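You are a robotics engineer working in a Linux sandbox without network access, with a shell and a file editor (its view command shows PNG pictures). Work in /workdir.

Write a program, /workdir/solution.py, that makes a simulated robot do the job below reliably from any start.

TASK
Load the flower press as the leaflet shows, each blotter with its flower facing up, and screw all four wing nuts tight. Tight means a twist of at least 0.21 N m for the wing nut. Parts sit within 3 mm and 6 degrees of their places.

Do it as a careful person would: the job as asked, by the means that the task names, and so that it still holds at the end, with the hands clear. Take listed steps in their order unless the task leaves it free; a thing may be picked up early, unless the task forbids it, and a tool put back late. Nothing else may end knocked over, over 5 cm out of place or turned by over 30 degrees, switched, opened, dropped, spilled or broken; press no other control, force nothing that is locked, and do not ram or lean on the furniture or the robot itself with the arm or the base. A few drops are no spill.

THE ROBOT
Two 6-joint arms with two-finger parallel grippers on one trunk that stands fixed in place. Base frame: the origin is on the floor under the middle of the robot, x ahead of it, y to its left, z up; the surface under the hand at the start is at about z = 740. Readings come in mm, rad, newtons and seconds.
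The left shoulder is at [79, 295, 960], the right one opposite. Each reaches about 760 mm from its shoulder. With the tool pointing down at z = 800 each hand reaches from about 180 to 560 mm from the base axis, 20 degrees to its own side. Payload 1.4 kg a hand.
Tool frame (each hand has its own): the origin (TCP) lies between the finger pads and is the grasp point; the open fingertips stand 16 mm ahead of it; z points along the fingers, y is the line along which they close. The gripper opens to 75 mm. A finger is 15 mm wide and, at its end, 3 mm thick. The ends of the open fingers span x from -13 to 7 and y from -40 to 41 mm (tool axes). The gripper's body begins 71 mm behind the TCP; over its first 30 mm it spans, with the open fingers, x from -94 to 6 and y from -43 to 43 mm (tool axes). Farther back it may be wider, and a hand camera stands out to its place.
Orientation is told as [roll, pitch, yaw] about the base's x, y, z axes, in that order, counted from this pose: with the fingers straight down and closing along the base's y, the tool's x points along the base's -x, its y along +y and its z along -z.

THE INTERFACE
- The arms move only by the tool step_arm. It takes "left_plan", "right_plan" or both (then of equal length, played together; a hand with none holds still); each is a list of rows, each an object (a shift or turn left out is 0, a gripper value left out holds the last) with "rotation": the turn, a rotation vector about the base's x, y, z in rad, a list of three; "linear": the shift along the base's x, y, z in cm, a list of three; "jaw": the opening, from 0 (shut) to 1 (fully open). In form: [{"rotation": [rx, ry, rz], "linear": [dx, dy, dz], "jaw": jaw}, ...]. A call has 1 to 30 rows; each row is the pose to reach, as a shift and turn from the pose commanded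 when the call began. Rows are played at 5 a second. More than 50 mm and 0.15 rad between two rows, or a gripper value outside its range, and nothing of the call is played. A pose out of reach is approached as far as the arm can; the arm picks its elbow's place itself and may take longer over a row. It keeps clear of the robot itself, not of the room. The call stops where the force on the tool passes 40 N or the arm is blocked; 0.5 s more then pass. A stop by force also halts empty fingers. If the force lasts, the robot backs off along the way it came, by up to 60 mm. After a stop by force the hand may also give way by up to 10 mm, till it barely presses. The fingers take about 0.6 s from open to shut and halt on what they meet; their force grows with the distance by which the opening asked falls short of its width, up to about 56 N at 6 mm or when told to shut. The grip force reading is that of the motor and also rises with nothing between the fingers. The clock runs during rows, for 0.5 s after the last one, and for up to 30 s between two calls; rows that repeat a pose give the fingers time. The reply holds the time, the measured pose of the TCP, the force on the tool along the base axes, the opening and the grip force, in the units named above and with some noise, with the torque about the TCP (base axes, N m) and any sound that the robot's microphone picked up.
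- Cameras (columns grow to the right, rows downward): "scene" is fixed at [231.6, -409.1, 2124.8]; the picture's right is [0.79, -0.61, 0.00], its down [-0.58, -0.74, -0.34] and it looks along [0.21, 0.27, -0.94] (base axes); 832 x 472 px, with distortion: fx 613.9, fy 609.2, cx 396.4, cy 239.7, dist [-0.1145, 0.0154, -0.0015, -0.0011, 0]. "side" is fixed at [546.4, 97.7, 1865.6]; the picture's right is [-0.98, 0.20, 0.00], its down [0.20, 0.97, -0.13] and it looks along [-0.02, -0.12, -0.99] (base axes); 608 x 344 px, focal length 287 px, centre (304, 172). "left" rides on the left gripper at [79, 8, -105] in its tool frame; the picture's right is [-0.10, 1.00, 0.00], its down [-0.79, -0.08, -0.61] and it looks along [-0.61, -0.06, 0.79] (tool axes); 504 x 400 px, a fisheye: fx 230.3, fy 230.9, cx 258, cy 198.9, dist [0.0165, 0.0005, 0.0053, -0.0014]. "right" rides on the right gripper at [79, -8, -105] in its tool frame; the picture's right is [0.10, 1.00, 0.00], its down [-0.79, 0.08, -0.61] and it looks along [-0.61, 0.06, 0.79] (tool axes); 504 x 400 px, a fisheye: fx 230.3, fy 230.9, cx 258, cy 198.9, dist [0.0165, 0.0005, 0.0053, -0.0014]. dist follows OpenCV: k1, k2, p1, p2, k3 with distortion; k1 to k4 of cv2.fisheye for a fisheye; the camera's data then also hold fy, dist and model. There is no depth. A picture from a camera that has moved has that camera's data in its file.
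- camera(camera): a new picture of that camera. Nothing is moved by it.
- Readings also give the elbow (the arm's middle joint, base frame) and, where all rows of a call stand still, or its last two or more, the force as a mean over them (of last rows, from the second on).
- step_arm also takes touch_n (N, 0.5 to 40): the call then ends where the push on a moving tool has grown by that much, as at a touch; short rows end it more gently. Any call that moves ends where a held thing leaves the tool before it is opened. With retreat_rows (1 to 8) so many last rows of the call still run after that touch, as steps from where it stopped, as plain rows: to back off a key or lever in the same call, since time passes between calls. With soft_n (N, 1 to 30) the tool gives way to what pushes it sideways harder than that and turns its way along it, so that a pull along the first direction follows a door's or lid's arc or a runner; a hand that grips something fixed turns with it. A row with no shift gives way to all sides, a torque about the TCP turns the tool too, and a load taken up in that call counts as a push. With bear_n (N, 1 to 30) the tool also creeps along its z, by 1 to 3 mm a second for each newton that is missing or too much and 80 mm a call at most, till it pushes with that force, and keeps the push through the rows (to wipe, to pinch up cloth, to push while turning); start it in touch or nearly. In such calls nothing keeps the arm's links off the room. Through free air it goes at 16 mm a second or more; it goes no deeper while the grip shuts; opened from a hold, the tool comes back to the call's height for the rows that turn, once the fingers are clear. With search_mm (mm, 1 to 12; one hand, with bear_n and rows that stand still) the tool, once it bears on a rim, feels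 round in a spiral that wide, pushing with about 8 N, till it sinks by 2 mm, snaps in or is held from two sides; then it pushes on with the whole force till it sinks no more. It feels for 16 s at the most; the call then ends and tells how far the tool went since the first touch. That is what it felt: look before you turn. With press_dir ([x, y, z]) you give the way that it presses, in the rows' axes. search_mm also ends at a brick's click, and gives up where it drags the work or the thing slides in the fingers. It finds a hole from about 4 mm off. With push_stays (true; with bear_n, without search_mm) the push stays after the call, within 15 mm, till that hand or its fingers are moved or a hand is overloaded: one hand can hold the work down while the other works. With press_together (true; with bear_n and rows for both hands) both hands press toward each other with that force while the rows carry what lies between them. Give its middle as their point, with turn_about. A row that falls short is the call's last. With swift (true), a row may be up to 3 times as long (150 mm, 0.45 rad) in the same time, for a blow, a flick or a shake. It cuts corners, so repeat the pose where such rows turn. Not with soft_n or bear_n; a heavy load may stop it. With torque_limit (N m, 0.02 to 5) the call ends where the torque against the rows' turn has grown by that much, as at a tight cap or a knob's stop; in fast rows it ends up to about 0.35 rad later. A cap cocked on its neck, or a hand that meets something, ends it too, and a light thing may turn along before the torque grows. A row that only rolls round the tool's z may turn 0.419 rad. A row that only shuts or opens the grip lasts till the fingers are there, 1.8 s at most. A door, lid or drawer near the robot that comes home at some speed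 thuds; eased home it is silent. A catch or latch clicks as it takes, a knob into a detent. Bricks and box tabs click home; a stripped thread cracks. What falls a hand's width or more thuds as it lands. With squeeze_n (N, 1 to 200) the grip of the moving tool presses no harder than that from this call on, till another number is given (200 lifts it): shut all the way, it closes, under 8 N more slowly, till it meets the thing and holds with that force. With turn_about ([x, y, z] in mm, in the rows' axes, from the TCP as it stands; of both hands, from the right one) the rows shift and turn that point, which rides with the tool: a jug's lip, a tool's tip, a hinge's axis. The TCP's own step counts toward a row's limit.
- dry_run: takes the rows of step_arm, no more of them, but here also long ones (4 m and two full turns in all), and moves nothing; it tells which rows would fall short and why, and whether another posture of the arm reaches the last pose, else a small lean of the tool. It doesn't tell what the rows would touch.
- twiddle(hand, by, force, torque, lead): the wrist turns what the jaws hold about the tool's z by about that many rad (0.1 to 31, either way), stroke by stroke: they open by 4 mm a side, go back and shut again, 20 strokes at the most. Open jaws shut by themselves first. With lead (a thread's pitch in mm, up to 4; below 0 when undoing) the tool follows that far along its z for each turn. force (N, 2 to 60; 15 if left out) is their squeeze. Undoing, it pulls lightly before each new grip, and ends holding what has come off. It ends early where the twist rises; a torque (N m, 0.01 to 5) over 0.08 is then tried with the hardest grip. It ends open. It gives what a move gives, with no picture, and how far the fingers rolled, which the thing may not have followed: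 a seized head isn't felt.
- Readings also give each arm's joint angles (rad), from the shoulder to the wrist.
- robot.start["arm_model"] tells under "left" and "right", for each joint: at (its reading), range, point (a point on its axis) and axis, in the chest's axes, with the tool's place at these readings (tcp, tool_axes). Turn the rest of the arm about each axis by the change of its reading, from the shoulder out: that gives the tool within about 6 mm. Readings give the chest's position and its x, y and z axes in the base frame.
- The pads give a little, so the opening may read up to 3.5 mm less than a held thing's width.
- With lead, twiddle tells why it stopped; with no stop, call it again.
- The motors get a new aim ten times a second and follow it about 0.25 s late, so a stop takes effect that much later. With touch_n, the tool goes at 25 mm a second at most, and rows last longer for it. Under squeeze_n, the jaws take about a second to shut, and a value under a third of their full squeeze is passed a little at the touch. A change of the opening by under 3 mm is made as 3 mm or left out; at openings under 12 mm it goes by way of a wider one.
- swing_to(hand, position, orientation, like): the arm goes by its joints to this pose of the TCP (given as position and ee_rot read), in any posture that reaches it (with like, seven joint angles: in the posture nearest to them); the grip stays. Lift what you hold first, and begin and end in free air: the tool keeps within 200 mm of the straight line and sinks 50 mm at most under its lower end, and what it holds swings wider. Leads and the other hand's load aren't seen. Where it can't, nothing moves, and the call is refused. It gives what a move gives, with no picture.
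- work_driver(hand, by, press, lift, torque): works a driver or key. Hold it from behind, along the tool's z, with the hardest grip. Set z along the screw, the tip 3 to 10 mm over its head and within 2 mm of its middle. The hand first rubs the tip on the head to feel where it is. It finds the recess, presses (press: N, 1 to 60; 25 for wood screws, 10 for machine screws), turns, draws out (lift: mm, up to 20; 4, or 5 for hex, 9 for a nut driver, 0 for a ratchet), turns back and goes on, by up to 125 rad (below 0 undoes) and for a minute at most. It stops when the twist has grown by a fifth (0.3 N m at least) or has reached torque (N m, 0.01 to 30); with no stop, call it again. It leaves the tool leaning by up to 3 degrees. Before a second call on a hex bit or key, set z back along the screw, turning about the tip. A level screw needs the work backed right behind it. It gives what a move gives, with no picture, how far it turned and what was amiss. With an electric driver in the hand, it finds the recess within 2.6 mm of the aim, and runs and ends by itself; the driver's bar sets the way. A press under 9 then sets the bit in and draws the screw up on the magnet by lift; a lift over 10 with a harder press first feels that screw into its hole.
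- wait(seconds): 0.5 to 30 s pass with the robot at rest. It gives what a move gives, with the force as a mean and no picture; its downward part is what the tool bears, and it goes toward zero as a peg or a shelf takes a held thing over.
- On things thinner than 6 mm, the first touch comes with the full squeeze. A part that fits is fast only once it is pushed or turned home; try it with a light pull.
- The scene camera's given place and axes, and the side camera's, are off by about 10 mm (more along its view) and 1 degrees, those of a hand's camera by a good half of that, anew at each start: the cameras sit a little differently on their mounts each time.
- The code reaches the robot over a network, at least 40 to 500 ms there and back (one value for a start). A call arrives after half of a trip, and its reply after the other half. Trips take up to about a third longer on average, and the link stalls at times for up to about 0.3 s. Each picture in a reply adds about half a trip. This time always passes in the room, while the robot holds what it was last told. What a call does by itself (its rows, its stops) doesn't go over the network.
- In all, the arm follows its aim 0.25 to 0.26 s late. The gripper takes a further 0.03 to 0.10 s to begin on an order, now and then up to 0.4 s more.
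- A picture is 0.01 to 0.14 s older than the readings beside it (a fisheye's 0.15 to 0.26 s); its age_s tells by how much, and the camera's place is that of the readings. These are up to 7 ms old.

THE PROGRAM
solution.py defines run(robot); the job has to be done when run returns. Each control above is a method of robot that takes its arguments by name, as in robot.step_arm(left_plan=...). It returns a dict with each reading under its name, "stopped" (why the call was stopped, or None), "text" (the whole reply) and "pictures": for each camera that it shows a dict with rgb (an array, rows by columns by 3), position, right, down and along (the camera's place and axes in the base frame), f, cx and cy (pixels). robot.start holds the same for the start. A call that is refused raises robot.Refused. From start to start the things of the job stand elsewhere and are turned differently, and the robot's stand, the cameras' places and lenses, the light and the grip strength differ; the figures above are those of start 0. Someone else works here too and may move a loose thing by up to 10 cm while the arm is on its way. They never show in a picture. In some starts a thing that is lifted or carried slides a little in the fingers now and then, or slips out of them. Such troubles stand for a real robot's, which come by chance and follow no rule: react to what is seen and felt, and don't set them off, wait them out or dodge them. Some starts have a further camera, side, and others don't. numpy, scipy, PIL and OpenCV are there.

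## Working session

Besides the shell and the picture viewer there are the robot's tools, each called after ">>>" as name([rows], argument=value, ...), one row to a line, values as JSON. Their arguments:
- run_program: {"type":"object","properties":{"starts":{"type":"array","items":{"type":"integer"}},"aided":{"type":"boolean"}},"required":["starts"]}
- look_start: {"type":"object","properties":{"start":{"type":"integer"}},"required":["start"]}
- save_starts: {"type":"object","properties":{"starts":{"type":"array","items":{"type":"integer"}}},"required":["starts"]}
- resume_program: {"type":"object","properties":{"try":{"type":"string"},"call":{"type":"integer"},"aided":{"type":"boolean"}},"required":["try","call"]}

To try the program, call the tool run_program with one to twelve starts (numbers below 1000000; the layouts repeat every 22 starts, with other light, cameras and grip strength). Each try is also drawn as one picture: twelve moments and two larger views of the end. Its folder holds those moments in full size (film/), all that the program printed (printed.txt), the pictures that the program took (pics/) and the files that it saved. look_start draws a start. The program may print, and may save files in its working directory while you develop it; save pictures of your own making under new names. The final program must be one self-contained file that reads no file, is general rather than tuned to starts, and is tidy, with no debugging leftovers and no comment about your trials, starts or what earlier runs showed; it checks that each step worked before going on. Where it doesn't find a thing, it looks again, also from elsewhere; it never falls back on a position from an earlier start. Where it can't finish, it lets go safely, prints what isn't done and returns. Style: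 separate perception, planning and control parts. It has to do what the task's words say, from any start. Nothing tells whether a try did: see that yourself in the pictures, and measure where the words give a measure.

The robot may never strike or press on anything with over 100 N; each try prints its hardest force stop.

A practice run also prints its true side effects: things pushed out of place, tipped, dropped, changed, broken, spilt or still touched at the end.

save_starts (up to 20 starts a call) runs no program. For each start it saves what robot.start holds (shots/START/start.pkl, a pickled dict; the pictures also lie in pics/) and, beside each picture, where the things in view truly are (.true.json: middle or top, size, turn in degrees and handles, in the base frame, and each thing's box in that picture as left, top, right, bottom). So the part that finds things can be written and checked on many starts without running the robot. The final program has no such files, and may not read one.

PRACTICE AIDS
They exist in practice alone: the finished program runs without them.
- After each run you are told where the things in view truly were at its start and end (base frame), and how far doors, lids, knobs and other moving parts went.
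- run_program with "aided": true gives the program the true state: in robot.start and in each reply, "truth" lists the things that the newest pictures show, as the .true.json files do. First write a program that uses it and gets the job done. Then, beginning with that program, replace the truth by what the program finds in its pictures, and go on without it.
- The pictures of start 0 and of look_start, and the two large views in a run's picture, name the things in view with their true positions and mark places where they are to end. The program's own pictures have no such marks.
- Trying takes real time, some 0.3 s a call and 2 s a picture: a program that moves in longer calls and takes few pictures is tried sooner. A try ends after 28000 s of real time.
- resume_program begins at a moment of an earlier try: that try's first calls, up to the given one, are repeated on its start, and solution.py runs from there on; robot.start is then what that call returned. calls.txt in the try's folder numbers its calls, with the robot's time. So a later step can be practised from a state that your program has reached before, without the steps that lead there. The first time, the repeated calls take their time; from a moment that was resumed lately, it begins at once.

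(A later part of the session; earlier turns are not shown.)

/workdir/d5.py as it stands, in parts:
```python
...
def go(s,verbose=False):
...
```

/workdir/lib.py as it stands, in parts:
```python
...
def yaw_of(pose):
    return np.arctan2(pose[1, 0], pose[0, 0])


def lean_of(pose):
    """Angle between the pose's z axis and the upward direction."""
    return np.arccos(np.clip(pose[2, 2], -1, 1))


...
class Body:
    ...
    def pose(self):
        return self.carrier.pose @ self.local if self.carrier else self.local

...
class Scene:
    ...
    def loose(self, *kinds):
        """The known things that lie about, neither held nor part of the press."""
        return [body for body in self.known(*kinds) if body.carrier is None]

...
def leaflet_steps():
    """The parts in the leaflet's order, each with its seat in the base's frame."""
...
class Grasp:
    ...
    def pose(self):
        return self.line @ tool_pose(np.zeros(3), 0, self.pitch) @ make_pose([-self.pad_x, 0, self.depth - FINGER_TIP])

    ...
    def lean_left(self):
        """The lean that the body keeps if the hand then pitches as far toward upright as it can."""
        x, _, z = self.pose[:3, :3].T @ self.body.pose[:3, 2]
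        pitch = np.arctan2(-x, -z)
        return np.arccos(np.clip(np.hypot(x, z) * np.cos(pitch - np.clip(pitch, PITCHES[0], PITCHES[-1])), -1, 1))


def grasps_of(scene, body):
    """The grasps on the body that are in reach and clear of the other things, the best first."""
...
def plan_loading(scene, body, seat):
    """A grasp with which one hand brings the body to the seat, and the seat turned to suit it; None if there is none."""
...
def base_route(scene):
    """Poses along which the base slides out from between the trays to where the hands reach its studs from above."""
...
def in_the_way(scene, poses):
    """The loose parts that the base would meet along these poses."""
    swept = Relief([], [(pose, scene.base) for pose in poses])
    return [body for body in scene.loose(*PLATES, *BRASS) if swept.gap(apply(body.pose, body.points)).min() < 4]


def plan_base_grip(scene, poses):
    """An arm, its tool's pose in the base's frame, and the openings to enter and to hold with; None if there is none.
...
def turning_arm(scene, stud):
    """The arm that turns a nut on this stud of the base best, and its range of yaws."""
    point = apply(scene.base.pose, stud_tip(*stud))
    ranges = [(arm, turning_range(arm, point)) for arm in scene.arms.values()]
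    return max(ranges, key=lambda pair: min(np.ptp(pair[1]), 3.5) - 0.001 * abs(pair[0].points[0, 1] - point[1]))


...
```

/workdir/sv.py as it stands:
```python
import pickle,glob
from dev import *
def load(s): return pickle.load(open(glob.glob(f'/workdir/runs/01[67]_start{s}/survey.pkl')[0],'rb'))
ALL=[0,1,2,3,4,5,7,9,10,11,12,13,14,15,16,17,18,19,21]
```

```bash
cd /workdir && cat src/p6_skills.py
```

```text
# ======================================================================================
# Control: looking round, moving parts and turning nuts
# ======================================================================================

class Scout:
    """Takes the hands' cameras to where things can be seen."""

    SEARCH_POINTS = grid([520.0, 610.0, 420.0, 300.0], np.arange(-480, 481, 120.0), TABLE_Z).reshape(-1, 3)

    def __init__(self, finder, crew):
        self.finder, self.scene, self.crew = finder, finder.scene, crew

    def look_at(self, point, distance, seek=INVENTORY, swing=0.0, arm=None):
        """Looks at the point with this arm, or else the nearer; the hand, or None if there is no such viewpoint."""
        for arm in [arm] if arm else sorted(self.scene.arms.values(), key=lambda other: abs(other.points[0, 1] - point[1])):
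            pose = viewpoint(arm, np.asarray(point, float), distance, swing)
            if pose is not None:
                hand = self.crew.call(arm)
                hand.travel(pose, opening=FULL_OPENING)
                hand.look(seek)
                return hand
        return None

    def calibrate(self, hand):
        """Calibrates a hand's camera, before other backgrounds too if the fingers stand out badly."""
        fits, nominal = [], hand.arm.mount
        for x, y, pitch in ((460, 250, 0.25), (420, 350, 0.45), (270, 330, 0.0)):
            hand.arm.mount = nominal
            hand.travel(tool_pose([x, y * hand.side, 900], 0, pitch))
            fits.append((hand.calibrate_camera(), hand.arm.mount))
            if fits[-1][0] > 0.52:
                break
        hand.arm.mount = max(fits, key=lambda fit: fit[0])[1]

    def survey(self):
        """Each hand finds its tray; both find the base, which ties their estimates together; then come the parts."""
        scene, finder = self.scene, self.finder
        for hand in self.crew.hands:
            if hand.arm not in finder.found_by.values():
                self.calibrate(self.crew.call(hand.arm))
            for x, y in ((470, 320), (470, 220), (420, 400), (540, 320), (400, 250)):
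                if not any(finder.found_by[tray] is hand.arm for tray in scene.known("tray")):
                    self.look_at([x, y * hand.side, TABLE_Z], 230, ("tray",) + PLATES, arm=hand.arm)
        if scene.missing("tray"):
            raise Setback("a tray isn't to be seen")
        lane = np.mean([apply(tray.pose, [0, -TRAY_Y, 0]) for tray in scene.known("tray")], axis=0)
        arms = sorted(scene.arms.values(), key=lambda arm: -abs(arm.points[0, 1] - lane[1]))
        for (back, distance), arm in itertools.product(((30, 190), (60, 150), (110, 200), (0, 220), (180, 200)), arms):
            if not finder.linked and not (scene.base.found and finder.found_by[scene.base] is arm):
                hand = self.look_at((scene.base.position if scene.base.found else lane) - [back, 0, 0], distance, ["base"], arm=arm)
                if hand and scene.base.found and finder.found_by[scene.base] is not arm:
                    finder.link(hand.view, arm)
        if not finder.linked:
            raise Setback("the base isn't to be seen by both hands")
        for tray in scene.known("tray"):
            for x in (-70, 40):
                self.look_at(apply(tray.pose, [x, SMALL_PARTS_Y, 0]), 130)

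    def find(self, kind, count=1):
        """Looks round, first where such things were last seen, until so many loose ones are known."""
        if len(self.scene.loose(kind)) >= count:
            return
        hints = [body.position * [1, 1, 0] + UP * TABLE_Z for body in self.scene.missing(kind) if body in self.finder.found_by]
        hints += [apply(tray.pose, [x, SMALL_PARTS_Y, 0]) for tray in self.scene.known("tray") for x in (70, -40) if kind in BRASS]
        nearest = hints[0] if hints else np.array([500.0, 0.0, TABLE_Z])
        points = hints + sorted(self.SEARCH_POINTS, key=lambda point: np.linalg.norm(point - nearest))
        for swing, point in itertools.product((0.0, 0.7, -0.7), points):
            self.look_at(point, 135 if kind in BRASS else 190, swing=swing)
            if len(self.scene.loose(kind)) >= count:
                return
        raise Setback(f"no {kind} is to be seen")

    def inspect(self, body):
        """Settles from several close views what a stray brass thing is and how it lies."""
        spot, sightings = apply(body.pose, body.points.mean(0)), []
        self.scene.lose(body)
        for swing in (0.9, -0.9, 0.0):
            hand = self.look_at(spot, 85, (), swing) or self.look_at(spot, 110, (), swing / 2)
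            if hand:
                sightings.append((hand.view, self.finder.brass_evidence(hand.view, hand.arm)))
                arm = hand.arm
        if not (sightings and self.finder.adopt(sightings, arm, spot, body)):
            raise Setback(f"the {body.kind} isn't where it was seen")


class Handler:
    """Picks parts up, threads them onto the studs or puts them down, and slides the base."""

    def __init__(self, finder, crew):
        self.finder, self.scene, self.crew = finder, finder.scene, crew

    def _see(self, hand, *bodies, seek=()):
        """Looks, once more if need be, and insists that the bodies are where they are thought to be."""
        for _ in range(2):
            hand.look(seek)
            doubtful = [body for body in bodies if not self.finder.borne_out(body)]
            if not doubtful:
                return
        if doubtful[0].carrier is None:
            self.scene.lose(doubtful[0])
        raise Setback(f"the {doubtful[0].kind} isn't where it should be")

    def pick(self, grasp):
        hand, body, planned = self.crew.call(grasp.arm), grasp.body, grasp.body.pose

        def check(seek=()):
            self._see(hand, body, seek=seek)
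            change = twist_between(planned, body.pose)
            if np.linalg.norm(change[:3]) > 7 or np.linalg.norm(change[3:]) > 0.45:
                raise Setback(f"the {body.kind} lies otherwise than planned for")

        hand.travel(raised(grasp.pose, 60), opening=grasp.opening)
        check(INVENTORY)
        hand.descend(raised(grasp.follow(), 20), 12.0)
        check()
        grasp.follow()
        if grasp.go_deep(self.scene.relief(body), 1) <= 0.1:
            raise Setback(f"there is no room to take the {body.kind}")
        hand.settle(raised(grasp.pose, 14), 1.6)
        hand.settle(grasp.pose, 1.0)
        hand.look()
        if np.abs(grasp.follow()[:3, 3] - hand.pose[:3, 3]).max() > 1.5 and hand.settle(grasp.pose, 1.0) > 3.5:
            raise Setback(f"the fingers don't get round the {body.kind}")
        hand.set_opening(0, SQUEEZE.get(body.kind, 10.0))
        self._take(hand, grasp)
        hand.shift(30, 8.0)
        self._check_grip(hand, grasp)

    def _take(self, hand, grasp):
        """Enters the body as held, centred between the pads and squared to them."""
        body, pose, line = grasp.body, grasp.body.pose, grasp.line
        pose = swung(pose, line[:3, 3], np.cross(line[:3, 1], hand.pose[:3, 1]) * (body.kind != "washer"))
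        pose = shifted(pose, hand.pose[:3, 1] * ((hand.pose[:3, 3] - line[:3, 3]) @ hand.pose[:3, 1]))
        loose = 4.0 if lies_over(body) else 1.0
        self.scene.reset(body, pose, np.array([1.0, 0.5, 0.6, 0.02, 0.03, 0.03]) * loose, hand.arm)
        body.squash = np.clip((hand.arm.opening + 0.4) / PLATE_WIDTH, 0.7, 1) if body.kind == "felt" else 1.0

    def _check_grip(self, hand, grasp):
        least = 4.0 if lies_over(grasp.body) else grasp.width * (0.65 if grasp.body.kind == "felt" else 0.8)
        if hand.arm.opening < least:
            raise Setback(f"the fingers didn't get hold of the {grasp.body.kind}")
        if lies_over(grasp.body):
            hand.look()
        else:
            self._see(hand, grasp.body)

    def thread(self, hand, seat):
        """Brings the held part over its studs, finds them, slides it down and lets it go."""
        scene, body, base = self.scene, hand.held, self.scene.base
        holes = holes_of(body.kind)
        entry = raised(seat, STUD_TOP + underside(body.kind) - seat[2, 3])

        def goal(height):
            return base.pose @ raised(entry, height) @ inverse(body.local)

        def gaps():
            """Looks; how far the holes are beside their studs' tips, and how high over them."""
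            self._see(hand, body, base)
            offsets = apply(inverse(base.pose) @ body.pose, holes) - apply(entry, holes)
            return np.linalg.norm(offsets[:, :2], axis=1).max(), offsets[:, 2].max()

        scene.loosen(base, spread(1.0, 0, 0, 0.01))
        hand.travel(goal(32), speed=28.0)
        scene.loosen(body, spread(0.4, 0.4, 0.01, 0.01))
        gaps()
        hand.descend(goal(11), 7.0)
        gaps()
        misses = 0
        for attempt in range(18):
            aim = base.pose[:3, :3] @ (0.45 * np.sqrt(max(misses - 1, 0)) * np.array([np.cos(2.4 * misses), np.sin(2.4 * misses), 0]))
            hand.descend(shifted(goal(3), aim), 3.0)
            if gaps()[0] > 1.0 + np.linalg.norm(aim) + 0.1 * attempt:
                continue
            hand.descend(shifted(goal(-9), aim), 3.0, may_touch=True)
            height = gaps()[1]
            if height > -3.5:
                if body.kind in BRASS and height > -2.5:
                    scene.impose_height(body, holes[0], base.position[2] + STUD_TOP - 0.3, 0.4)
                hand.stir(4.0)
                height = gaps()[1]
            if height < -3.5:
                return self._let_slide(hand, body, seat, goal, gaps)
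            misses += 1
        raise Setback(f"the {body.kind} doesn't find its studs")

    def _let_slide(self, hand, body, seat, goal, gaps):
        """Lowers a threaded part till the fingertips are just over what lies below, or a nut meets the thread."""
        scene = self.scene
        tips = apply(inverse(body.local), hand_points(round(hand.arm.opening), round(hand.arm.opening))[0])
        below = max(-tips[:, 2].min() - underside(body.kind), 0.0)
        height = -11.0 if body.kind == "nut" else seat[2, 3] - underside(body.kind) - STUD_TOP + below + 1.5
        if height < -9:
            hand.glide([nudged(hand.reading_for(goal(height)), hand.lag)], 5.0)
            if body.kind != "nut" and gaps()[1] > height + 4:
                hand.stir(3.0)
        if body.kind == "nut":
            local = inverse(scene.base.pose) @ body.pose
            seat = level_pose(*seat[:2, 3], local[2, 3], yaw_of(local))
        hand.set_opening(min(hand.arm.opening / body.squash + 12, FULL_OPENING))
        body.squash = 1.0
        scene.reset(body, scene.base.pose @ seat, spread(0.4, 1.0, 0.005, 0.1 if body.kind == "nut" else 0.005), scene.base)
        hand.shift(TRAVEL_Z - 20 - hand.pose[2, 3])
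        try:
            self._see(hand, body)
        except Setback:
            scene.lose(body)
            raise

    def put_down(self, hand, near, reserved):
        body = hand.held
        goal = plan_putting_down(self.scene, hand.arm, body, near, reserved)
        if goal is None:
            raise Setback(f"there is no free place for the {body.kind}")
        hand.travel(raised(goal, 45), speed=28.0)
        hand.look()
        hand.descend(raised(goal, 12), 8.0)
        hand.descend(goal, may_touch=True)
        hand.set_opening(min(hand.arm.opening / body.squash + 14, FULL_OPENING))
        rest = level_pose(*body.position[:2], TABLE_Z + underside(body.kind), heading_of(body.pose))
        self.scene.lose(body)
        self.scene.sight(body, hand.arm, rest, spread(3, 0.2, 0.002, 0.1))
        hand.shift(50)

    def slide_base(self, poses):
        """Slides the base along the poses, with the fingers spread inside it."""
        scene, base = self.scene, self.scene.base
        plan = plan_base_grip(scene, poses)
        if plan is None:
            raise Setback("no hand reaches the base")
        arm, local, (entering, holding) = plan
        hand = self.crew.call(arm)
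        hand.travel(raised(base.pose @ local, 65), opening=entering)
        self._see(hand, base, seek=INVENTORY)
        hand.descend(raised(base.pose @ local, 32), 10.0)
        self._see(hand, base)
        if np.linalg.norm(base.position - poses[0][:3, 3]) > 15:
            raise Setback("the base stands otherwise than planned for")
        if hand.settle(base.pose @ local, 2.0, 7.0) > 5:
            raise Setback("the fingers don't get into the base")
        hand.set_opening(holding)
        scene.reset(base, base.pose, spread(1.5, 1, 0.01, 0.02), arm)
        try:
            for stretch in [poses[first:first + 6] for first in range(1, len(poses), 6)]:
                hand.move(*(pose @ local for pose in stretch), speed=12.0)
                scene.loosen(base, spread(1.5, 1, 0.01, 0.03))
                hand.look()
            rest = np.clip(poses[-1][:3, 3] - base.position, -20, 20) * [1, 1, 0]
            hand.glide([shifted(hand.commanded, rest)], 6.0)
            hand.glide([hand.reading], 6.0)
        finally:
            hand.set_opening(entering)
            pose = level_pose(*base.position[:2], TABLE_Z, yaw_of(base.pose))
            scene.sight(base, arm, pose, spread(3, 0, 0, 0.03))
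            hand.shift(70)
        self._see(hand, base, seek=INVENTORY)


class Screwer:
    """Runs wing nuts down by their wing tips, and tightens them with the pads across the hub."""

    SEATING_TORQUE, TIGHT_TORQUE, LEAST_TORQUE = 0.12, 0.33, 0.26
    PRESS, STEP = 32.0, 0.07

    def __init__(self, finder, crew):
        self.finder, self.scene, self.crew = finder, finder.scene, crew

    def _axis(self, nut):
        """The top of the nut's hub, taken to be on its stud."""
        x, y, z = nut.local[:3, 3]
        return apply(self.scene.base.pose, [np.sign(x) * HOLE_X, np.sign(y) * STUD_Y, z])

    def _grip_pose(self, nut, yaw):
        """The upright tool with its fingertips beside the upper part of the hub."""
        return tool_pose(self._axis(nut) - 3 * UP, yaw) @ make_pose([1.5, 0, -FINGER_TIP])

    def _see(self, hand, nut, turned=0.0):
        """Looks at the nut after the hand may have turned it by so much."""
        scene = self.scene
        scene.reset(nut, make_pose(self._axis(nut), turn(UP * (yaw_of(nut.pose) + turned))),
                    spread(0.15, 0.5, 0.003, 0.1), scene.base)
        scene.loosen(scene.base, spread(0.7, 0, 0, 0.015))
        for _ in range(2):
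            hand.look()
            if self.finder.borne_out(scene.base) and (self.finder.borne_out(nut) or self.finder.find_wings(hand.view, hand.arm, nut)):
                return
        raise Setback("the nut isn't to be seen on its stud")

    def _approach(self, nut, offset, opening):
        """Brings the better hand round the nut, closing at this angle to its wings; the hand and its range of yaws."""
        arm, (low, high) = turning_arm(self.scene, np.sign(nut.local[1::-1, 3]))
        if high - low < 2.0:
            raise Setback("no hand can turn the nut where the base stands")
        hand = self.crew.call(arm)

        def goal(height):
            return raised(self._grip_pose(nut, self._first_yaw(nut, offset, high)), height)

        hand.travel(goal(40), opening=opening)
        self._see(hand, nut)
        hand.travel(goal(30))
        hand.descend(goal(18), 6.0)
        self._see(hand, nut)
        hand.settle(self._grip_pose(nut, heading_of(hand.pose) + wrap(heading_of(goal(0)) - heading_of(hand.pose), np.pi)), 1.2)
        return hand, low, high

    @staticmethod
    def _first_yaw(nut, offset, high):
        """The highest yaw in range at which the pads close at this angle to the wings."""
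        return high - (high - yaw_of(nut.pose) - offset) % np.pi

    def _sweep(self, hand, nut, angle, sink=0.0, **options):
        """Turns the hand about the stud, aiming off in height as on a descent."""
        start = heading_of(hand.pose)
        yaws = start + angle * np.linspace(0, 1, int(abs(angle) / 0.33) + 2)[1:]
        commands = [raised(hand.reading_for(self._grip_pose(nut, yaw)), hand.lag[2] - sink) for yaw in yaws]
        return hand.play(commands + commands[-1:], swift=True, **options)

    def run_down(self, nut, seat):
        """Turns the nut by half turns until it bears on its washer."""
        hand, low, high = self._approach(nut, 0.0, 46.0)
        for stroke in range(26):
            hand.set_opening(0, SQUEEZE["nut"])
            start, gripped = heading_of(hand.pose), hand.arm.opening > 24
            angle = -min(np.pi, start - low) if gripped else 0.0
            free = self._sweep(hand, nut, angle, 4.0 if stroke < 3 else 0.0, torque_limit=self.SEATING_TORQUE)
            turned = heading_of(hand.pose) - start
            hand.set_opening(46.0)
            nut.restore(nut.local, np.r_[UP * turned / (2 * np.pi), np.zeros(3)])
            self._see(hand, nut, turned)
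            if not free and nut.local[2, 3] < seat[2, 3] + 2.0:
                return hand.shift(30)
            self._sweep(hand, nut, self._first_yaw(nut, 0.0, high) - heading_of(hand.pose))
            hand.lag[2] += np.clip(0.7 * (self._grip_pose(nut, 0)[2, 3] - hand.pose[2, 3]), -2, 2)
        raise Setback("the nut doesn't come down on its washer")

    def _turn_in_place(self, hand, nut, angle):
        """Swings the command slowly about the stud, whatever it presses with."""
        pivot = hand.commanded[:3, 3] + self._axis(nut) - hand.pose[:3, 3]
        axis = hand.reading[:3, :3] @ hand.pose[:3, :3].T @ UP
        hand.glide([swung(hand.commanded, pivot, axis * angle)], 5.0, self.STEP / 2, hold=2)

    def tighten(self, nut):
        """Turns the nut until it resists with the tight torque. Pressing on it keeps the base from turning along."""
        for _ in range(8):
            hand, low, _ = self._approach(nut, np.pi / 2 + 2 * self.STEP, 34.0)
            self._turn_in_place(hand, nut, -2 * self.STEP)
            friction, base_yaw = hand.twist_torque, yaw_of(self.scene.base.pose)
            hand.set_opening(0)
            if not 8 < hand.arm.opening < 16:
                raise Setback("the pads don't lie on the nut's hub")
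            hand.shift(-self.PRESS, 8.0)
            start, torque, slipped = heading_of(hand.pose), 0.0, False
            while torque < self.TIGHT_TORQUE and not slipped and heading_of(hand.pose) > low + self.STEP:
                self._turn_in_place(hand, nut, -self.STEP)
                torque = hand.twist_torque - friction
                if torque > 0.22:
                    self.scene.loosen(self.scene.base, spread(1.5, 0, 0, 0.03))
                    self.scene.loosen(nut, spread(0, 0.1, 0, 0.07))
                    hand.look()
                    slipped = abs(wrap(yaw_of(self.scene.base.pose) - base_yaw)) > 0.08
            self._turn_in_place(hand, nut, self.STEP)
            hand.shift(self.PRESS, 8.0)
            hand.set_opening(34.0)
            hand.shift(30)
            self._see(hand, nut)
            if torque >= (self.LEAST_TORQUE if slipped else self.TIGHT_TORQUE):
                return
        raise Setback("the nut doesn't come tight")
```

```bash
cd /workdir && cat src/p7_job.py; cat d5.py dev.py rig.py
```

```text
# ======================================================================================
# The job
# ======================================================================================

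class Job:
    """Goes through the leaflet's steps, and after a setback makes the hands free and tries the step again."""

    TRIES = 8

    def __init__(self, robot):
        self.scene = Scene(robot.start)
        self.finder = Finder(self.scene)
        self.crew = Crew(robot, self.finder)
        self.scout, self.handler, self.screwer = (skill(self.finder, self.crew) for skill in (Scout, Handler, Screwer))
        self.troubles = (Setback, robot.Refused)
        self.base_way, self.placed = [], {}
        steps = leaflet_steps()
        nuts = [index for index, (kind, _) in enumerate(steps) if kind == "nut"]
        self.steps = steps
        self.to_do = [("find the kit", self.scout.survey)]
        for index, (kind, seat) in enumerate(steps):
            self.to_do.append((f"put the {self._name(index)} on", functools.partial(self._load, index)))
            if kind == "nut":
                self.to_do.append((f"run the {self._name(index)} down", functools.partial(self._run_down, index)))
        for verb, index in itertools.product(("tighten", "retighten"), nuts):
            self.to_do.append((f"{verb} the {self._name(index)}", functools.partial(self._tighten, index)))
        self.to_do.append(("slide the press back", self._return_base))

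    def _name(self, index):
        kind, seat = self.steps[index]
        end = "" if kind in PLATES else "far " if seat[0, 3] > 0 else "near "
        return f"{end}{'left' if seat[1, 3] > 0 else 'right'} {kind}"

    def carry_out(self):
        while self.to_do:
            title, action = self.to_do[0]
            for _ in range(self.TRIES):
                try:
                    action()
                    break
                except self.troubles as trouble:
                    print(f"While trying to {title}: {trouble}.")
                    self.free_hands()
            else:
                return
            self.to_do.pop(0)

    def free_hands(self):
        """Sets down what a hand still holds, and lifts both clear with open fingers."""
        for hand in self.crew.hands:
            for remedy in (self._set_down, self._withdraw):
                try:
                    remedy(hand)
                except self.troubles as trouble:
                    print(f"While freeing the {hand.name} hand: {trouble}.")

    def _set_down(self, hand):
        if hand.held and hand.arm.opening > 3:
            hand.shift(max(TRAVEL_Z - hand.pose[2, 3], 0))
            self.handler.put_down(hand, hand.pose[:2, 3], self.base_way)

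    def _withdraw(self, hand):
        if hand.held:
            self.scene.lose(hand.held)
        if hand.pose[2, 3] < TRAVEL_Z - 15:
            hand.glide([hand.reading], 10.0)
            hand.set_opening(min(hand.arm.opening + 10, FULL_OPENING))
            hand.shift(TRAVEL_Z - hand.pose[2, 3])

    def _bring_base(self):
        """Makes sure that the base is known and stands where the hands can work on it."""
        scene = self.scene
        self.scout.find("tray", 2)
        self.scout.find("base")
        for _ in range(8):
            poses = base_route(scene)
            if abs(scene.base.position[0] - WORK_X) < 20 and abs(yaw_of(scene.base.pose)) < 0.3 and abs(poses[-1][1, 3] - poses[0][1, 3]) < 45:
                return
            self.base_way = self.base_way or poses
            obstacles = in_the_way(scene, poses)
            if obstacles:
                self._set_aside(obstacles[0], poses)
            else:
                self.handler.slide_base(poses)
        raise Setback("the base doesn't come within reach")

    def _set_aside(self, body, reserved=()):
        """Moves the body to bare table in front, as upright as can be; first its neighbour, if that hems it in."""
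        scene = self.scene
        if body.kind in BRASS and not self.finder.is_settled(body):
            self.scout.inspect(body)
        grasps = [] if lying_on(scene, body) else grasps_of(scene, body)
        if not grasps:
            others = lying_on(scene, body) or [other for other in scene.loose(*PLATES, *BRASS) if other is not body]
            gaps = [Relief([other]).gap(apply(body.pose, body.points)).min() for other in others]
            grasps = grasps_of(scene, others[int(np.argmin(gaps))]) if others and min(gaps) < 25 else []
        if not grasps:
            scene.lose(body)
            raise Setback(f"there is no way to take the {body.kind}")
        self.handler.pick(grasps[0])
        hand, body = self.crew.call(grasps[0].arm), grasps[0].body
        near = (300.0, 0.0) if body.kind in PLATES else (350.0, 0.5 * (body.position[1] + scene.base.position[1]))
        self.handler.put_down(hand, np.array(near), [*self.base_way, *reserved])
        if body.kind in BRASS:
            self.scout.inspect(body)
        else:
            hand.look(INVENTORY)

    def _load(self, index):
        scene, (kind, seat) = self.scene, self.steps[index]
        for _ in range(8):
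            self._bring_base()
            self.scout.find(kind)
            place = (scene.base.pose @ seat)[:3, 3]
            bodies = sorted(scene.loose(kind), key=lambda body: np.linalg.norm(body.position - place) + 150 * lies_over(body))
            if np.linalg.norm((bodies[0].position - place) * [1, 1, 0.4]) < 4 and lean_of(bodies[0].pose) < 0.1:
                scene.reset(bodies[0], make_pose(place, bodies[0].pose[:3, :3]), spread(0.5, 2, 0.005, 0.01), scene.base)
                self.placed[index] = bodies[0]
                return
            if kind in BRASS and not self.finder.is_settled(bodies[0]):
                self.scout.inspect(bodies[0])
                continue
            plan = next(filter(None, (plan_loading(scene, body, seat) for body in bodies[:4 if kind in PLATES else 1])), None)
            if plan is None:
                self._set_aside(bodies[0])
                continue
            grasp, turned_seat = plan
            self.handler.pick(grasp)
            self.handler.thread(self.crew.call(grasp.arm), turned_seat)
            self.placed[index] = grasp.body
            return
        raise Setback(f"the {kind} doesn't come to lie so that it can be put on")

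    def _run_down(self, index):
        self._bring_base()
        self.screwer.run_down(self.placed[index], self.steps[index][1])

    def _tighten(self, index):
        self._bring_base()
        self.screwer.tighten(self.placed[index])

    def _return_base(self):
        """Slides the press back the way it came, as far as that is free, and stops short of the leaflet."""
        self.scout.find("base")
        others = self.scene.relief(*self.scene.riding_on(self.scene.base))
        poses = list(itertools.takewhile(lambda pose: others.gap(base_outline(pose)).min() > 2, self.base_way[:1:-1]))
        if poses:
            nearest = int(np.argmin([np.linalg.norm(pose[:3, 3] - self.scene.base.position) for pose in poses]))
            self.handler.slide_base([self.scene.base.pose] + poses[nearest:])

    def finish(self):
        self.free_hands()
        for hand in self.crew.hands:
            try:
                self.crew.park(hand)
            except self.troubles as trouble:
                print(f"While parking the {hand.name} hand: {trouble}.")
        if self.to_do:
            print("Not done: " + "; ".join(title for title, _ in self.to_do) + ".")
        else:
            print("The press is loaded and all four wing nuts are tight.")


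def run(robot):
    job = Job(robot)
    try:
        job.carry_out()
    finally:
        job.finish()
# offline test of the finder on the survey data
from sv import *
import time,sys,os
MF='mounts.pkl'; M=pickle.load(open(MF,'rb')) if os.path.exists(MF) else {}
_id=Finder.identify
def ident(self,si,spot):
    r=_id(self,si,spot)
    if VERB: print('    spot',spot.round(),'%.2f'%r[0],r[1],'lean %.0f'%np.degrees(lean_of(r[2])),r[3][2])
    return r
Finder.identify=ident; VERB=len(sys.argv)>1 and ',' not in sys.argv[1]
def go(s,verbose=False):
    S,D=load(s); sc=Scene(S); fd=Finder(sc)
    class Rb: start=S
    H={n:Hand(Rb,sc,n) for n in('left','right')}
    for n,h in H.items():
        shots=[(d['picture'],d['reply'][n+'_width']) for d in D if d['hand']==n and d['tag']=='cal']
        if (s,n) not in M: M[s,n]=fit_mount(shots,h.arm.mount); pickle.dump(M,open(MF,'wb'))
        h.arm.mount=M[s,n][0]
    V={n:[d for d in D if d['hand']==n and d['tag']=='survey'] for n in H}
    order=[V['left'][1],V['right'][1]]+[V[n][i] for i in (4,0,5,3,2,6) for n in H]
    truth=list({(t['name'],tuple(t['centre'])):t for d in D for t in d['truth']}.values()); log=[]; t0=time.time(); ims=[]
    for d in order:
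        h=H[d['hand']]; h.take_in(d['reply']); v=sc.view_from(h.arm,d['picture']); before=set(sc.known())
        fd.observe(v,h.arm,INVENTORY if fd.linked else ('tray',)+PLATES if len(log)<2 else ('base',))
        if not fd.linked and sc.base.found and fd.found_by[sc.base] is not h.arm: fd.link(v,h.arm); log[-1]+=' L%d/%.2f'%(fd.linked,sc.base.support)
        now=set(sc.known())
        log.append('+'+''.join(sorted(b.kind[0].upper() if b.kind in('base','tray') else b.kind[0] for b in now-before))+''.join('-'+b.kind for b in before-now))
        if verbose: ims.append(draw(v,sc.known(),1.0)); print(log[-1],v.table_colour,' '.join('%s%.2f'%(b.kind[:2],b.support) for b in sc.known() if b.seen>10))
    bad=[]; E=np.array([np.r_[versus(b,truth)[1],b.position] for b in sc.known(*PLATES) if versus(b,truth)]); E=E[np.linalg.norm(E[:,:3],axis=1)<30]; rot=np.polyfit(E[:,4],E[:,0],1); shift=lambda p: np.array([np.polyval(rot,p[1]),np.median(E[:,1])-rot[0]*(p[0]-E[:,3].mean()),0])
    for b in sc.known():
        r=versus(b,truth)
        if r is None or np.linalg.norm(r[1])>40:
            if b.kind!='tray' and not (b.kind=='nut' and lean_of(b.pose)<.1): bad.append('%s?%s/%.0f'%(b.kind,b.position.round().astype(int).tolist(),np.degrees(lean_of(b.pose))))
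            continue
        t,e=r; e=e-shift(b.position); dl=np.degrees(lean_of(b.pose))-t['tilt']
        if np.linalg.norm(e)>(4.5 if t['tilt']<3 else 6) or abs(dl)>12: bad.append('%s%s%.0f/%.0f'%(b.kind[:3],str(e.round().astype(int).tolist()).replace(' ',''),np.degrees(lean_of(b.pose)),t['tilt']))
    print(s,' '.join(log),'| missing',*[b.kind for b in sc.missing()],'bad',*bad,'%.1fs'%((time.time()-t0)/14),flush=True)
    if verbose: sheet(ims[:12],4)
    return sc,H,fd,order
if __name__=='__main__':
    ss=[int(a) for a in sys.argv[1].split(',')] if len(sys.argv)>1 else ALL
    for s in ss: go(s,len(ss)==1)
import lib
from lib import *
import common as C, pickle
np.set_printoptions(precision=2,suppress=True,linewidth=200)
def draw(view,bodies,s=2.0):
    im=cv2.resize(np.clip(view.rgb,0,255).astype(np.uint8)[...,::-1],None,fx=s,fy=s,interpolation=cv2.INTER_CUBIC)
    p=lay_probes(view,bodies)
    if p is not None:
        ws=p.search(5).match(np.zeros(len(p.points)),1.5)[1]
        for u,w in zip(p.pixels,ws/p.weight):
            cv2.circle(im,tuple((((u+.5)*s-.5)*8).round().astype(int).tolist()),7,(0,255,0) if w>0.4 else (0,200,255) if w>0.12 else (0,0,255),-1,cv2.LINE_AA,3)
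    return im
def sheet(ims,n,name='v/a.png'):
    ims=list(ims)
    while len(ims)%n: ims.append(ims[0]*0)
    cv2.imwrite('/workdir/'+name,np.vstack([np.hstack(ims[i:i+n]) for i in range(0,len(ims),n)]))
def kind_of(t):
    n=t['name']
    for k in ('felt','board','yellow','pink','purple','blue','washer','nut','base'):
        if k in n: return k
def centre_of(b): return apply(b.pose,[0,0,34]) if b.kind=='base' else b.position
def versus(b,truth):
    T=[t for t in truth if kind_of(t)==b.kind]
    if not T: return None
    t=min(T,key=lambda t:np.linalg.norm(t['centre']-centre_of(b))); return t,centre_of(b)-t['centre']
"""dev rig: logging robot wrapper, checkpoints"""
import sys, pickle, time, os
sys.path.insert(0,'/workdir')
from dev import *
class Rec:
    def __init__(self,robot,verbose=False):
        self.r=robot; self.start=robot.start; self.Refused=robot.Refused; self.n=0; self.log=[]; self.verbose=verbose; self.last=robot.start
    def __getattr__(self,k):
        f=getattr(self.r,k)
        def g(**kw):
            rep=f(**kw); self.n+=1
            if k!='camera' and k!='dry_run': self.last=rep
            else: self.lastpic=rep
            self.log.append((self.n,k,kw,{a:b for a,b in rep.items() if a!='pictures'}))
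            extra=[l for l in rep['text'].split('\n') if not l.startswith(('left','right','chest','clock','head'))]
            if k!='camera' and (extra or rep.get('stopped')): print('   #',self.n,k,rep.get('stopped'),extra)
            return rep
        return g
def save(name,R,*state):
    hs=[x for x in state if isinstance(x,Hand)]
    for h in hs: h.robot=None; h.view=None
    pickle.dump((R.n,state),open(name+'.pkl','wb'))
    for h in hs: h.robot=R
    print('checkpoint',name,'call',R.n)
def restore(path,robot):
    n,state=pickle.load(open('/workdir/runs/'+path+'.pkl','rb')); R=Rec(robot); R.n=n
    for h in state:
        if isinstance(h,Hand): h.robot=R; h.take_in(robot.start)
    return (R,)+state
def tool(p,yaw=0,tilt=0,bearing=None):
    """tool down, yawed, then leaned outward along bearing"""
    b=yaw if bearing is None else bearing
    return make_pose(p,turn(np.array([np.sin(b),-np.cos(b),0])*tilt)@turn(UP*yaw)@TOOL_DOWN)
def lean_for(h,p,yaw=0,margin=0.06):
    b=np.arctan2(*(np.array(p)-h.arm.points[0])[1::-1])
    for t in np.arange(0,0.8,0.02):
        if h.arm.angles_for(tool(p,yaw,t,b))[1]>margin: return tool(p,yaw,t,b)
    raise Exception('unreachable %s'%p)
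def boot(robot):
    R=Rec(robot); sc=truth_scene(Scene(R.start),R.start['truth'],3)
    L,Rt=Hand(R,sc,'left'),Hand(R,sc,'right')
    for h in (L,Rt):
        h.move(tool([460,250*h.side,900],0,0.25)); print('mount support',h.calibrate_camera()); print(h.look())
        h.move(tool([420,330*h.side,880],0.4*h.side,0.1)); print(h.look())
        h.move(tool([420,130*h.side,880],-0.2*h.side,0.1)); print(h.look())
        h.move(tool([330,330*h.side,900],0,0)); print(h.look())
    return R,sc,L,Rt
shots=[]
def snap(h,tag=''):
    ok=h.look(); im=draw(h.view,2.0); cv2.putText(im,f'{h.robot.n} {tag}',(8,24),0,0.8,(255,255,255),2); cv2.imwrite(f'snap_{h.robot.n:04d}.png',im)
    shots.append((h.robot.n,tag,h.robot.lastpic['pictures'][h.name],h.view.pose,h.pose,h.arm.opening,[(b.kind,b.pose) for b in h.scene.bodies],h.robot.lastpic.get('truth')))
    return ok
def dump(R): pickle.dump((shots,R.log),open('log.pkl','wb'))
def tr(R,name,near=None):
    T=[t for t in getattr(R,'lastpic',R.last).get('truth',[]) if name in t['name']]
    if near is not None: T=sorted(T,key=lambda t:np.linalg.norm(np.array(t['centre'])-near))[:1]
    return [(t['centre'],t['yaw'],t['tilt']) for t in T]
def err(h,g): return twist_between(g,h.pose)*[1,1,1,57.3,57.3,57.3]
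def settle(h,g,tol=1.0,n=4):
    for i in range(n):
        if np.abs(err(h,g)[:3]).max()<tol: break
        h.step(g)
def pitched(h,frame,local,extra=0,margin=0.05,least=0):
    """tool over a body's frame, pitched until reachable"""
    for t in np.arange(least,0.8,0.02):
        g=frame@tool(local,0,t)@make_pose([extra,0,0])
        if min(h.arm.angles_for(shifted(g,[0,0,z]))[1] for z in (0,40))>margin: return g,t
    raise Exception('unreachable')
def pick_plate(h,body,squeeze=10):
    sc=h.scene; th=THICKNESS[body.kind]
    _,t=pitched(h,body.pose,[0,0,12])
    goal=lambda: body.pose@tool([0,0,-th/2-3],0,t)@make_pose([0,0,-16])
    h.move(shifted(h.pose,[0,0,max(0,860-h.pose[2,3])]),shifted(goal(),[0,0,80]),opening=60); snap(h,'over')
    h.move(shifted(goal(),[0,0,25])); snap(h,'near'); settle(h,shifted(goal(),[0,0,22]),1.5)
    h.step(goal(),speed=8); settle(h,goal(),1.2); snap(h,'at'); print('tilt',t,'grasp err',err(h,goal()))
    h.set_opening(0,squeeze_n=squeeze); print('width',h.arm.opening,h.robot.last[h.name+'_grasp_force'])
    sc.reset(body,body.pose,spread(1.5,1,0.02,0.03),h.arm)
    h.move(shifted(h.pose,[0,0,25]),speed=8); snap(h,'lifted'); print('lifted',body.local[:3,3],body.support,h.arm.opening,tr(h.robot,'',body.position),body.position,np.degrees(lean_of(body.pose)))
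def holes(body,base,stack):
    z=-THICKNESS[body.kind]/2
    return np.array([apply(inverse(base.pose)@body.pose,[e*58,0,z])-stud_tip(stack,e) for e in (-1,1)])
def refresh(sc):
    for b in sc.bodies:
        b.boxes,b.edges=shape_of(b.kind); b.squash=getattr(b,'squash',1.0)
def put_plate(h,body,base,stack,height):
    sc=h.scene; th=THICKNESS[body.kind]; R=h.robot
    if body.kind=='felt': body.squash=(h.arm.opening+0.4)/46
    goal=lambda z: base.pose@level_pose(0,44*stack,68+th/2+z,0)@inverse(body.local)
    def look(tag):
        sc.loosen(body,spread(.2,.2,.004,.002)); sc.loosen(base,spread(.2,1e-3,1e-5,.002)); ok=snap(h,tag); print(R.n,tag,ok,'holes',holes(body,base,stack).ravel(),'sup %.2f %.2f'%(body.support,base.support),'F',h.force); return holes(body,base,stack)
    h.move(shifted(h.pose,[0,0,60]),goal(25),speed=25); look('above')
    h.move(goal(8)); look('hover')
    for attempt in range(8):
        for i in range(5):
            h.step(goal(2.5)); e=look('hover')
            if np.linalg.norm(e[:,:2],axis=1).max()<0.9 and e[:,2].min()>0.5: break
        h.step(goal(-6),speed=3); e=look('down')
        if e[:,2].max()<-2: break
    else: raise Exception('no go')
    h.step(goal(height-68+5),speed=6); look('seated')
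    h.set_opening(56); body.squash=1; sc.reset(body,base.pose@level_pose(0,44*stack,height+th/2,0),spread(.4,1,.003,.005),base)
    h.move(shifted(h.pose,[0,0,80])); snap(h,'left'); print(body.support,body.local[:3,3],tr(R,'',body.position),tr(R,'base'))
def park(h): h.move(shifted(h.pose,[0,0,max(0,860-h.pose[2,3])]),tool([330,330*h.side,900],0,0))
def pick_nut(h,w,squeeze=15):
    sc=h.scene; R=h.robot
    fr=lambda: level_pose(*w.position,wrap(yaw_of(w.pose),np.pi)); _,t=pitched(h,fr(),[0,0,12],margin=0.03)
    goal=lambda: fr()@tool([0,0,4],0,t)@make_pose([1,0,-9])
    h.move(shifted(h.pose,[0,0,max(0,860-h.pose[2,3])]),shifted(goal(),[0,0,80]),opening=42); snap(h,'over')
    h.move(shifted(goal(),[0,0,26])); snap(h,'near'); settle(h,shifted(goal(),[0,0,20]),1.5)
    h.step(goal(),speed=8); settle(h,goal(),1.0); snap(h,'at'); print('tilt',t,'grasp err',err(h,goal()))
    h.set_opening(0,squeeze_n=squeeze); print('width',h.arm.opening,h.robot.last[h.name+'_grasp_force'])
    sc.reset(w,w.pose,spread(.5,.3,0.02,0.05),h.arm)
    h.move(shifted(h.pose,[0,0,25]),speed=8); snap(h,'lifted'); print('lifted',w.local[:3,3],w.support,h.arm.opening,tr(R,'nut',w.position),w.position,np.degrees(lean_of(w.pose)))
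def roll(h,angle,dz=0,rate=0.4,hold=1,**kw):
    n=int(np.ceil(abs(angle)/rate)); c=h.commanded
    cs=[c@make_pose([0,0,dz*(i+1)/n],turn(UP*angle*(i+1)/n)) for i in range(n)]
    return h.play(cs+cs[-1:]*hold,**kw)
```

```bash
cd /workdir && sed -i 's/Hand(Rb,sc,n)/Hand(Rb,fd,n)/' d5.py && cat sv.py && cat > f1.py <<'E'
import sys
ss=[int(a) for a in sys.argv[1].split(',')]; sys.argv=['x','1,2']
from d5 import *
for s in ss:
    sc,H,fd,order=go(s)
    if not sc.base.found: continue
    t=time.time(); poses=base_route(sc); print('  route',len(poses),poses[0][:2,3],poses[-1][:2,3],'yaw %.2f %.2f'%(yaw_of(poses[0]),yaw_of(poses[-1])),[b.kind for b in in_the_way(sc,poses)],end=' ')
    p=plan_base_grip(sc,poses); print(p and (p[0] is sc.arms['left'],'%.2f'%(np.pi-lean_of(p[1]))),'%.1fs'%(time.time()-t))
    sc.base.put(poses[-1],None)
    print('  turn',[(turning_arm(sc,st)[0] is sc.arms['left'],np.round(turning_arm(sc,st)[1],1).tolist()) for st in STUDS])
    out=[]
    for b in sc.loose(*PLATES,*BRASS):
        seat=[se for k,se in leaflet_steps() if k==b.kind]; seat=min(seat,key=lambda se:np.linalg.norm((sc.base.pose@se)[:3,3]-b.position))
        t=time.time(); p=plan_loading(sc,b,seat); 
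        if p: g=p[0]; out.append('%s:%s p%.2f a%d d%.1f s%d %.1fs'%(b.kind[:3],'L' if g.arm is sc.arms['left'] else 'R',g.pitch,g.along,g.depth,g.slack,time.time()-t))
        else:
            gs=grasps_of(sc,b); g=gs[0] if gs else None
            out.append('%s:NONE(%d%s) %.1fs'%(b.kind[:3],len(gs),' %s p%.2f d%.1f lean%.2f>%.2f'%('L' if g.arm is sc.arms['left'] else 'R',g.pitch,g.depth,lean_of(b.pose),g.lean_left()) if g else '',time.time()-t))
    print('  ','; '.join(out))
E
OMP_NUM_THREADS=1 python f1.py 6,11,0
```

```text
import pickle,glob
from dev import *
def load(s): return pickle.load(open(glob.glob(f'/workdir/runs/01[67]_start{s}/survey.pkl')[0],'rb'))
ALL=[0,1,2,3,4,5,7,9,10,11,12,13,14,15,16,17,18,19,21]Traceback (most recent call last):
  File "/workdir/f1.py", line 5, in <module>
    sc,H,fd,order=go(s)
                  ~~^^^
  File "/workdir/d5.py", line 12, in go
    S,D=load(s); sc=Scene(S); fd=Finder(sc)
        ~~~~^^^
  File "/workdir/sv.py", line 3, in load
    def load(s): return pickle.load(open(glob.glob(f'/workdir/runs/01[67]_start{s}/survey.pkl')[0],'rb'))
                                         ~~~~~~~~~~~~~~~~~~~~~~~~~~~~~~~~~~~~~~~~~~~~~~~~~~~~~~^^^
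IndexError: list index out of range
```

```bash
cd /workdir && OMP_NUM_THREADS=1 python f1.py 7,11,0,3
```

```text
7 +Tbffff +Tbbppy +B L1/0.57 + + + +w +nnww + + + + + + | missing nut washer nut bad 0.6s
  route 20 [536.32 -58.63] [335.     0.37] yaw -0.07 -0.01 [] (False, '0.12') 0.2s
  turn [(True, [-2.8, 1.4]), (True, [-2.4, 1.2]), (False, [-1.5, 2.7]), (False, [-1.3, 3.0])]
   fel:L p0.06 a0 d5.5 s13 0.4s; fel:L p0.06 a0 d5.5 s13 0.4s; pin:R p0.12 a0 d4.5 s13 0.4s; blu:R p0.12 a-28 d4.5 s13 0.4s; fel:L p0.06 a0 d5.5 s13 0.4s; fel:L p0.12 a0 d5.5 s13 0.4s; yel:R p0.06 a0 d4.5 s13 0.5s; pur:R p0.18 a0 d4.5 s13 0.4s; boa:L p0.18 a0 d8.5 s13 0.4s; boa:R p0.12 a0 d8.5 s13 0.4s; was:L p0.18 a0 d4.0 s13 0.6s; nut:R p0.00 a0 d6.0 s13 0.1s; was:R p0.06 a0 d4.0 s13 0.6s; nut:R p0.36 a0 d5.2 s13 0.1s; was:R p0.18 a0 d4.0 s13 0.5s
11 +Tbffff +Tbbppy +B L1/0.87 + + + +nnnwwww + + + + + + + | missing nut bad nut?[518, 43, 747]/91 nut?[375, 6, 752]/95 nut?[520, 273, 751]/90 0.6s
  route 14 [483.36 137.97] [335.   123.97] yaw -0.01 0.01 ['nut'] (True, '0.00') 0.1s
  turn [(True, [-2.5, 1.7]), (True, [-2.6, 1.6]), (True, [-2.7, 1.5]), (True, [-2.6, 1.3])]
   fel:L p0.00 a0 d5.5 s13 0.4s; fel:L p0.00 a0 d5.5 s13 0.4s; pin:R p0.42 a0 d4.5 s13 0.4s; blu:R p0.00 a0 d4.5 s13 0.5s; fel:L p0.00 a0 d5.5 s13 0.4s; fel:L p0.00 a0 d5.5 s13 0.5s; yel:R p0.42 a-14 d4.5 s13 0.5s; pur:R p0.00 a0 d4.5 s13 0.4s; boa:L p0.00 a0 d8.5 s13 0.4s; boa:R p0.00 a0 d8.5 s13 0.5s; was:L p0.06 a0 d4.0 s13 0.7s; nut:NONE(4 R p0.66 d3.0 lean1.59>0.39) 0.7s; was:L p0.18 a0 d4.0 s13 0.7s; nut:NONE(8 L p-0.06 d3.0 lean1.66>1.18) 1.4s; was:L p-0.06 a0 d4.0 s13 0.6s; nut:NONE(4 L p-0.06 d2.2 lean1.58>0.97) 0.8s; was:L p-0.06 a0 d4.0 s13 0.6s
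0 +Tbffff +Tbbppy +B L1/0.55 + + + +nnww +nww + + + + + + | missing nut bad 0.8s
  route 18 [538.47  -0.44] [335.    -0.44] yaw 0.01 -0.01 [] (False, '0.18') 0.2s
  turn [(True, [-2.8, 1.4]), (True, [-2.9, 1.2]), (False, [-1.5, 2.7]), (False, [-1.3, 2.7])]
   fel:L p0.12 a0 d5.5 s13 0.4s; fel:L p0.06 a0 d5.5 s13 0.4s; pin:R p0.06 a0 d4.5 s13 0.4s; blu:R p0.12 a-14 d4.5 s13 0.4s; fel:L p0.12 a0 d5.5 s13 0.4s; fel:L p0.12 a0 d5.5 s13 0.4s; yel:R p0.06 a0 d4.5 s13 0.4s; pur:R p0.12 a0 d4.5 s13 0.4s; boa:L p0.12 a0 d8.5 s13 0.4s; boa:R p0.12 a0 d8.5 s13 0.4s; was:L p0.18 a0 d4.0 s13 0.6s; nut:L p0.00 a0 d6.0 s13 0.1s; was:L p0.30 a0 d4.0 s13 0.5s; nut:L p0.42 a0 d6.0 s7 0.1s; was:R p0.06 a0 d4.0 s13 0.6s; nut:R p0.36 a0 d5.2 s13 0.1s; was:R p0.30 a0 d4.0 s13 0.5s
3 +Tffff +Tbbppy +B L1/0.54 + +bn + +nww +nw + + + + + + | missing washer nut bad 0.7s
  route 20 [537.05  44.65] [335.    -1.35] yaw 0.02 0.00 [] (True, '0.12') 0.2s
  turn [(True, [-2.8, 1.4]), (True, [-3.0, 1.3]), (False, [-1.5, 2.7]), (False, [-1.3, 2.6])]
   fel:L p0.00 a0 d5.5 s13 0.5s; fel:L p0.00 a0 d5.5 s13 0.5s; pin:R p0.00 a0 d4.5 s13 0.5s; blu:R p0.00 a0 d4.5 s13 0.5s; fel:L p0.00 a0 d5.5 s13 0.4s; fel:L p0.00 a0 d5.5 s13 0.4s; yel:R p0.00 a0 d4.5 s13 0.4s; pur:R p0.00 a0 d4.5 s13 0.4s; boa:R p0.06 a0 d8.5 s13 0.4s; boa:L p0.42 a14 d8.5 s13 0.4s; was:L p0.06 a0 d4.0 s13 0.6s; nut:L p0.00 a0 d6.0 s13 0.1s; was:L p-0.06 a0 d4.0 s13 0.6s; nut:L p0.18 a0 d6.0 s13 0.1s; was:R p0.06 a0 d4.0 s13 0.6s; nut:R p0.00 a0 d6.0 s13 0.1s
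```

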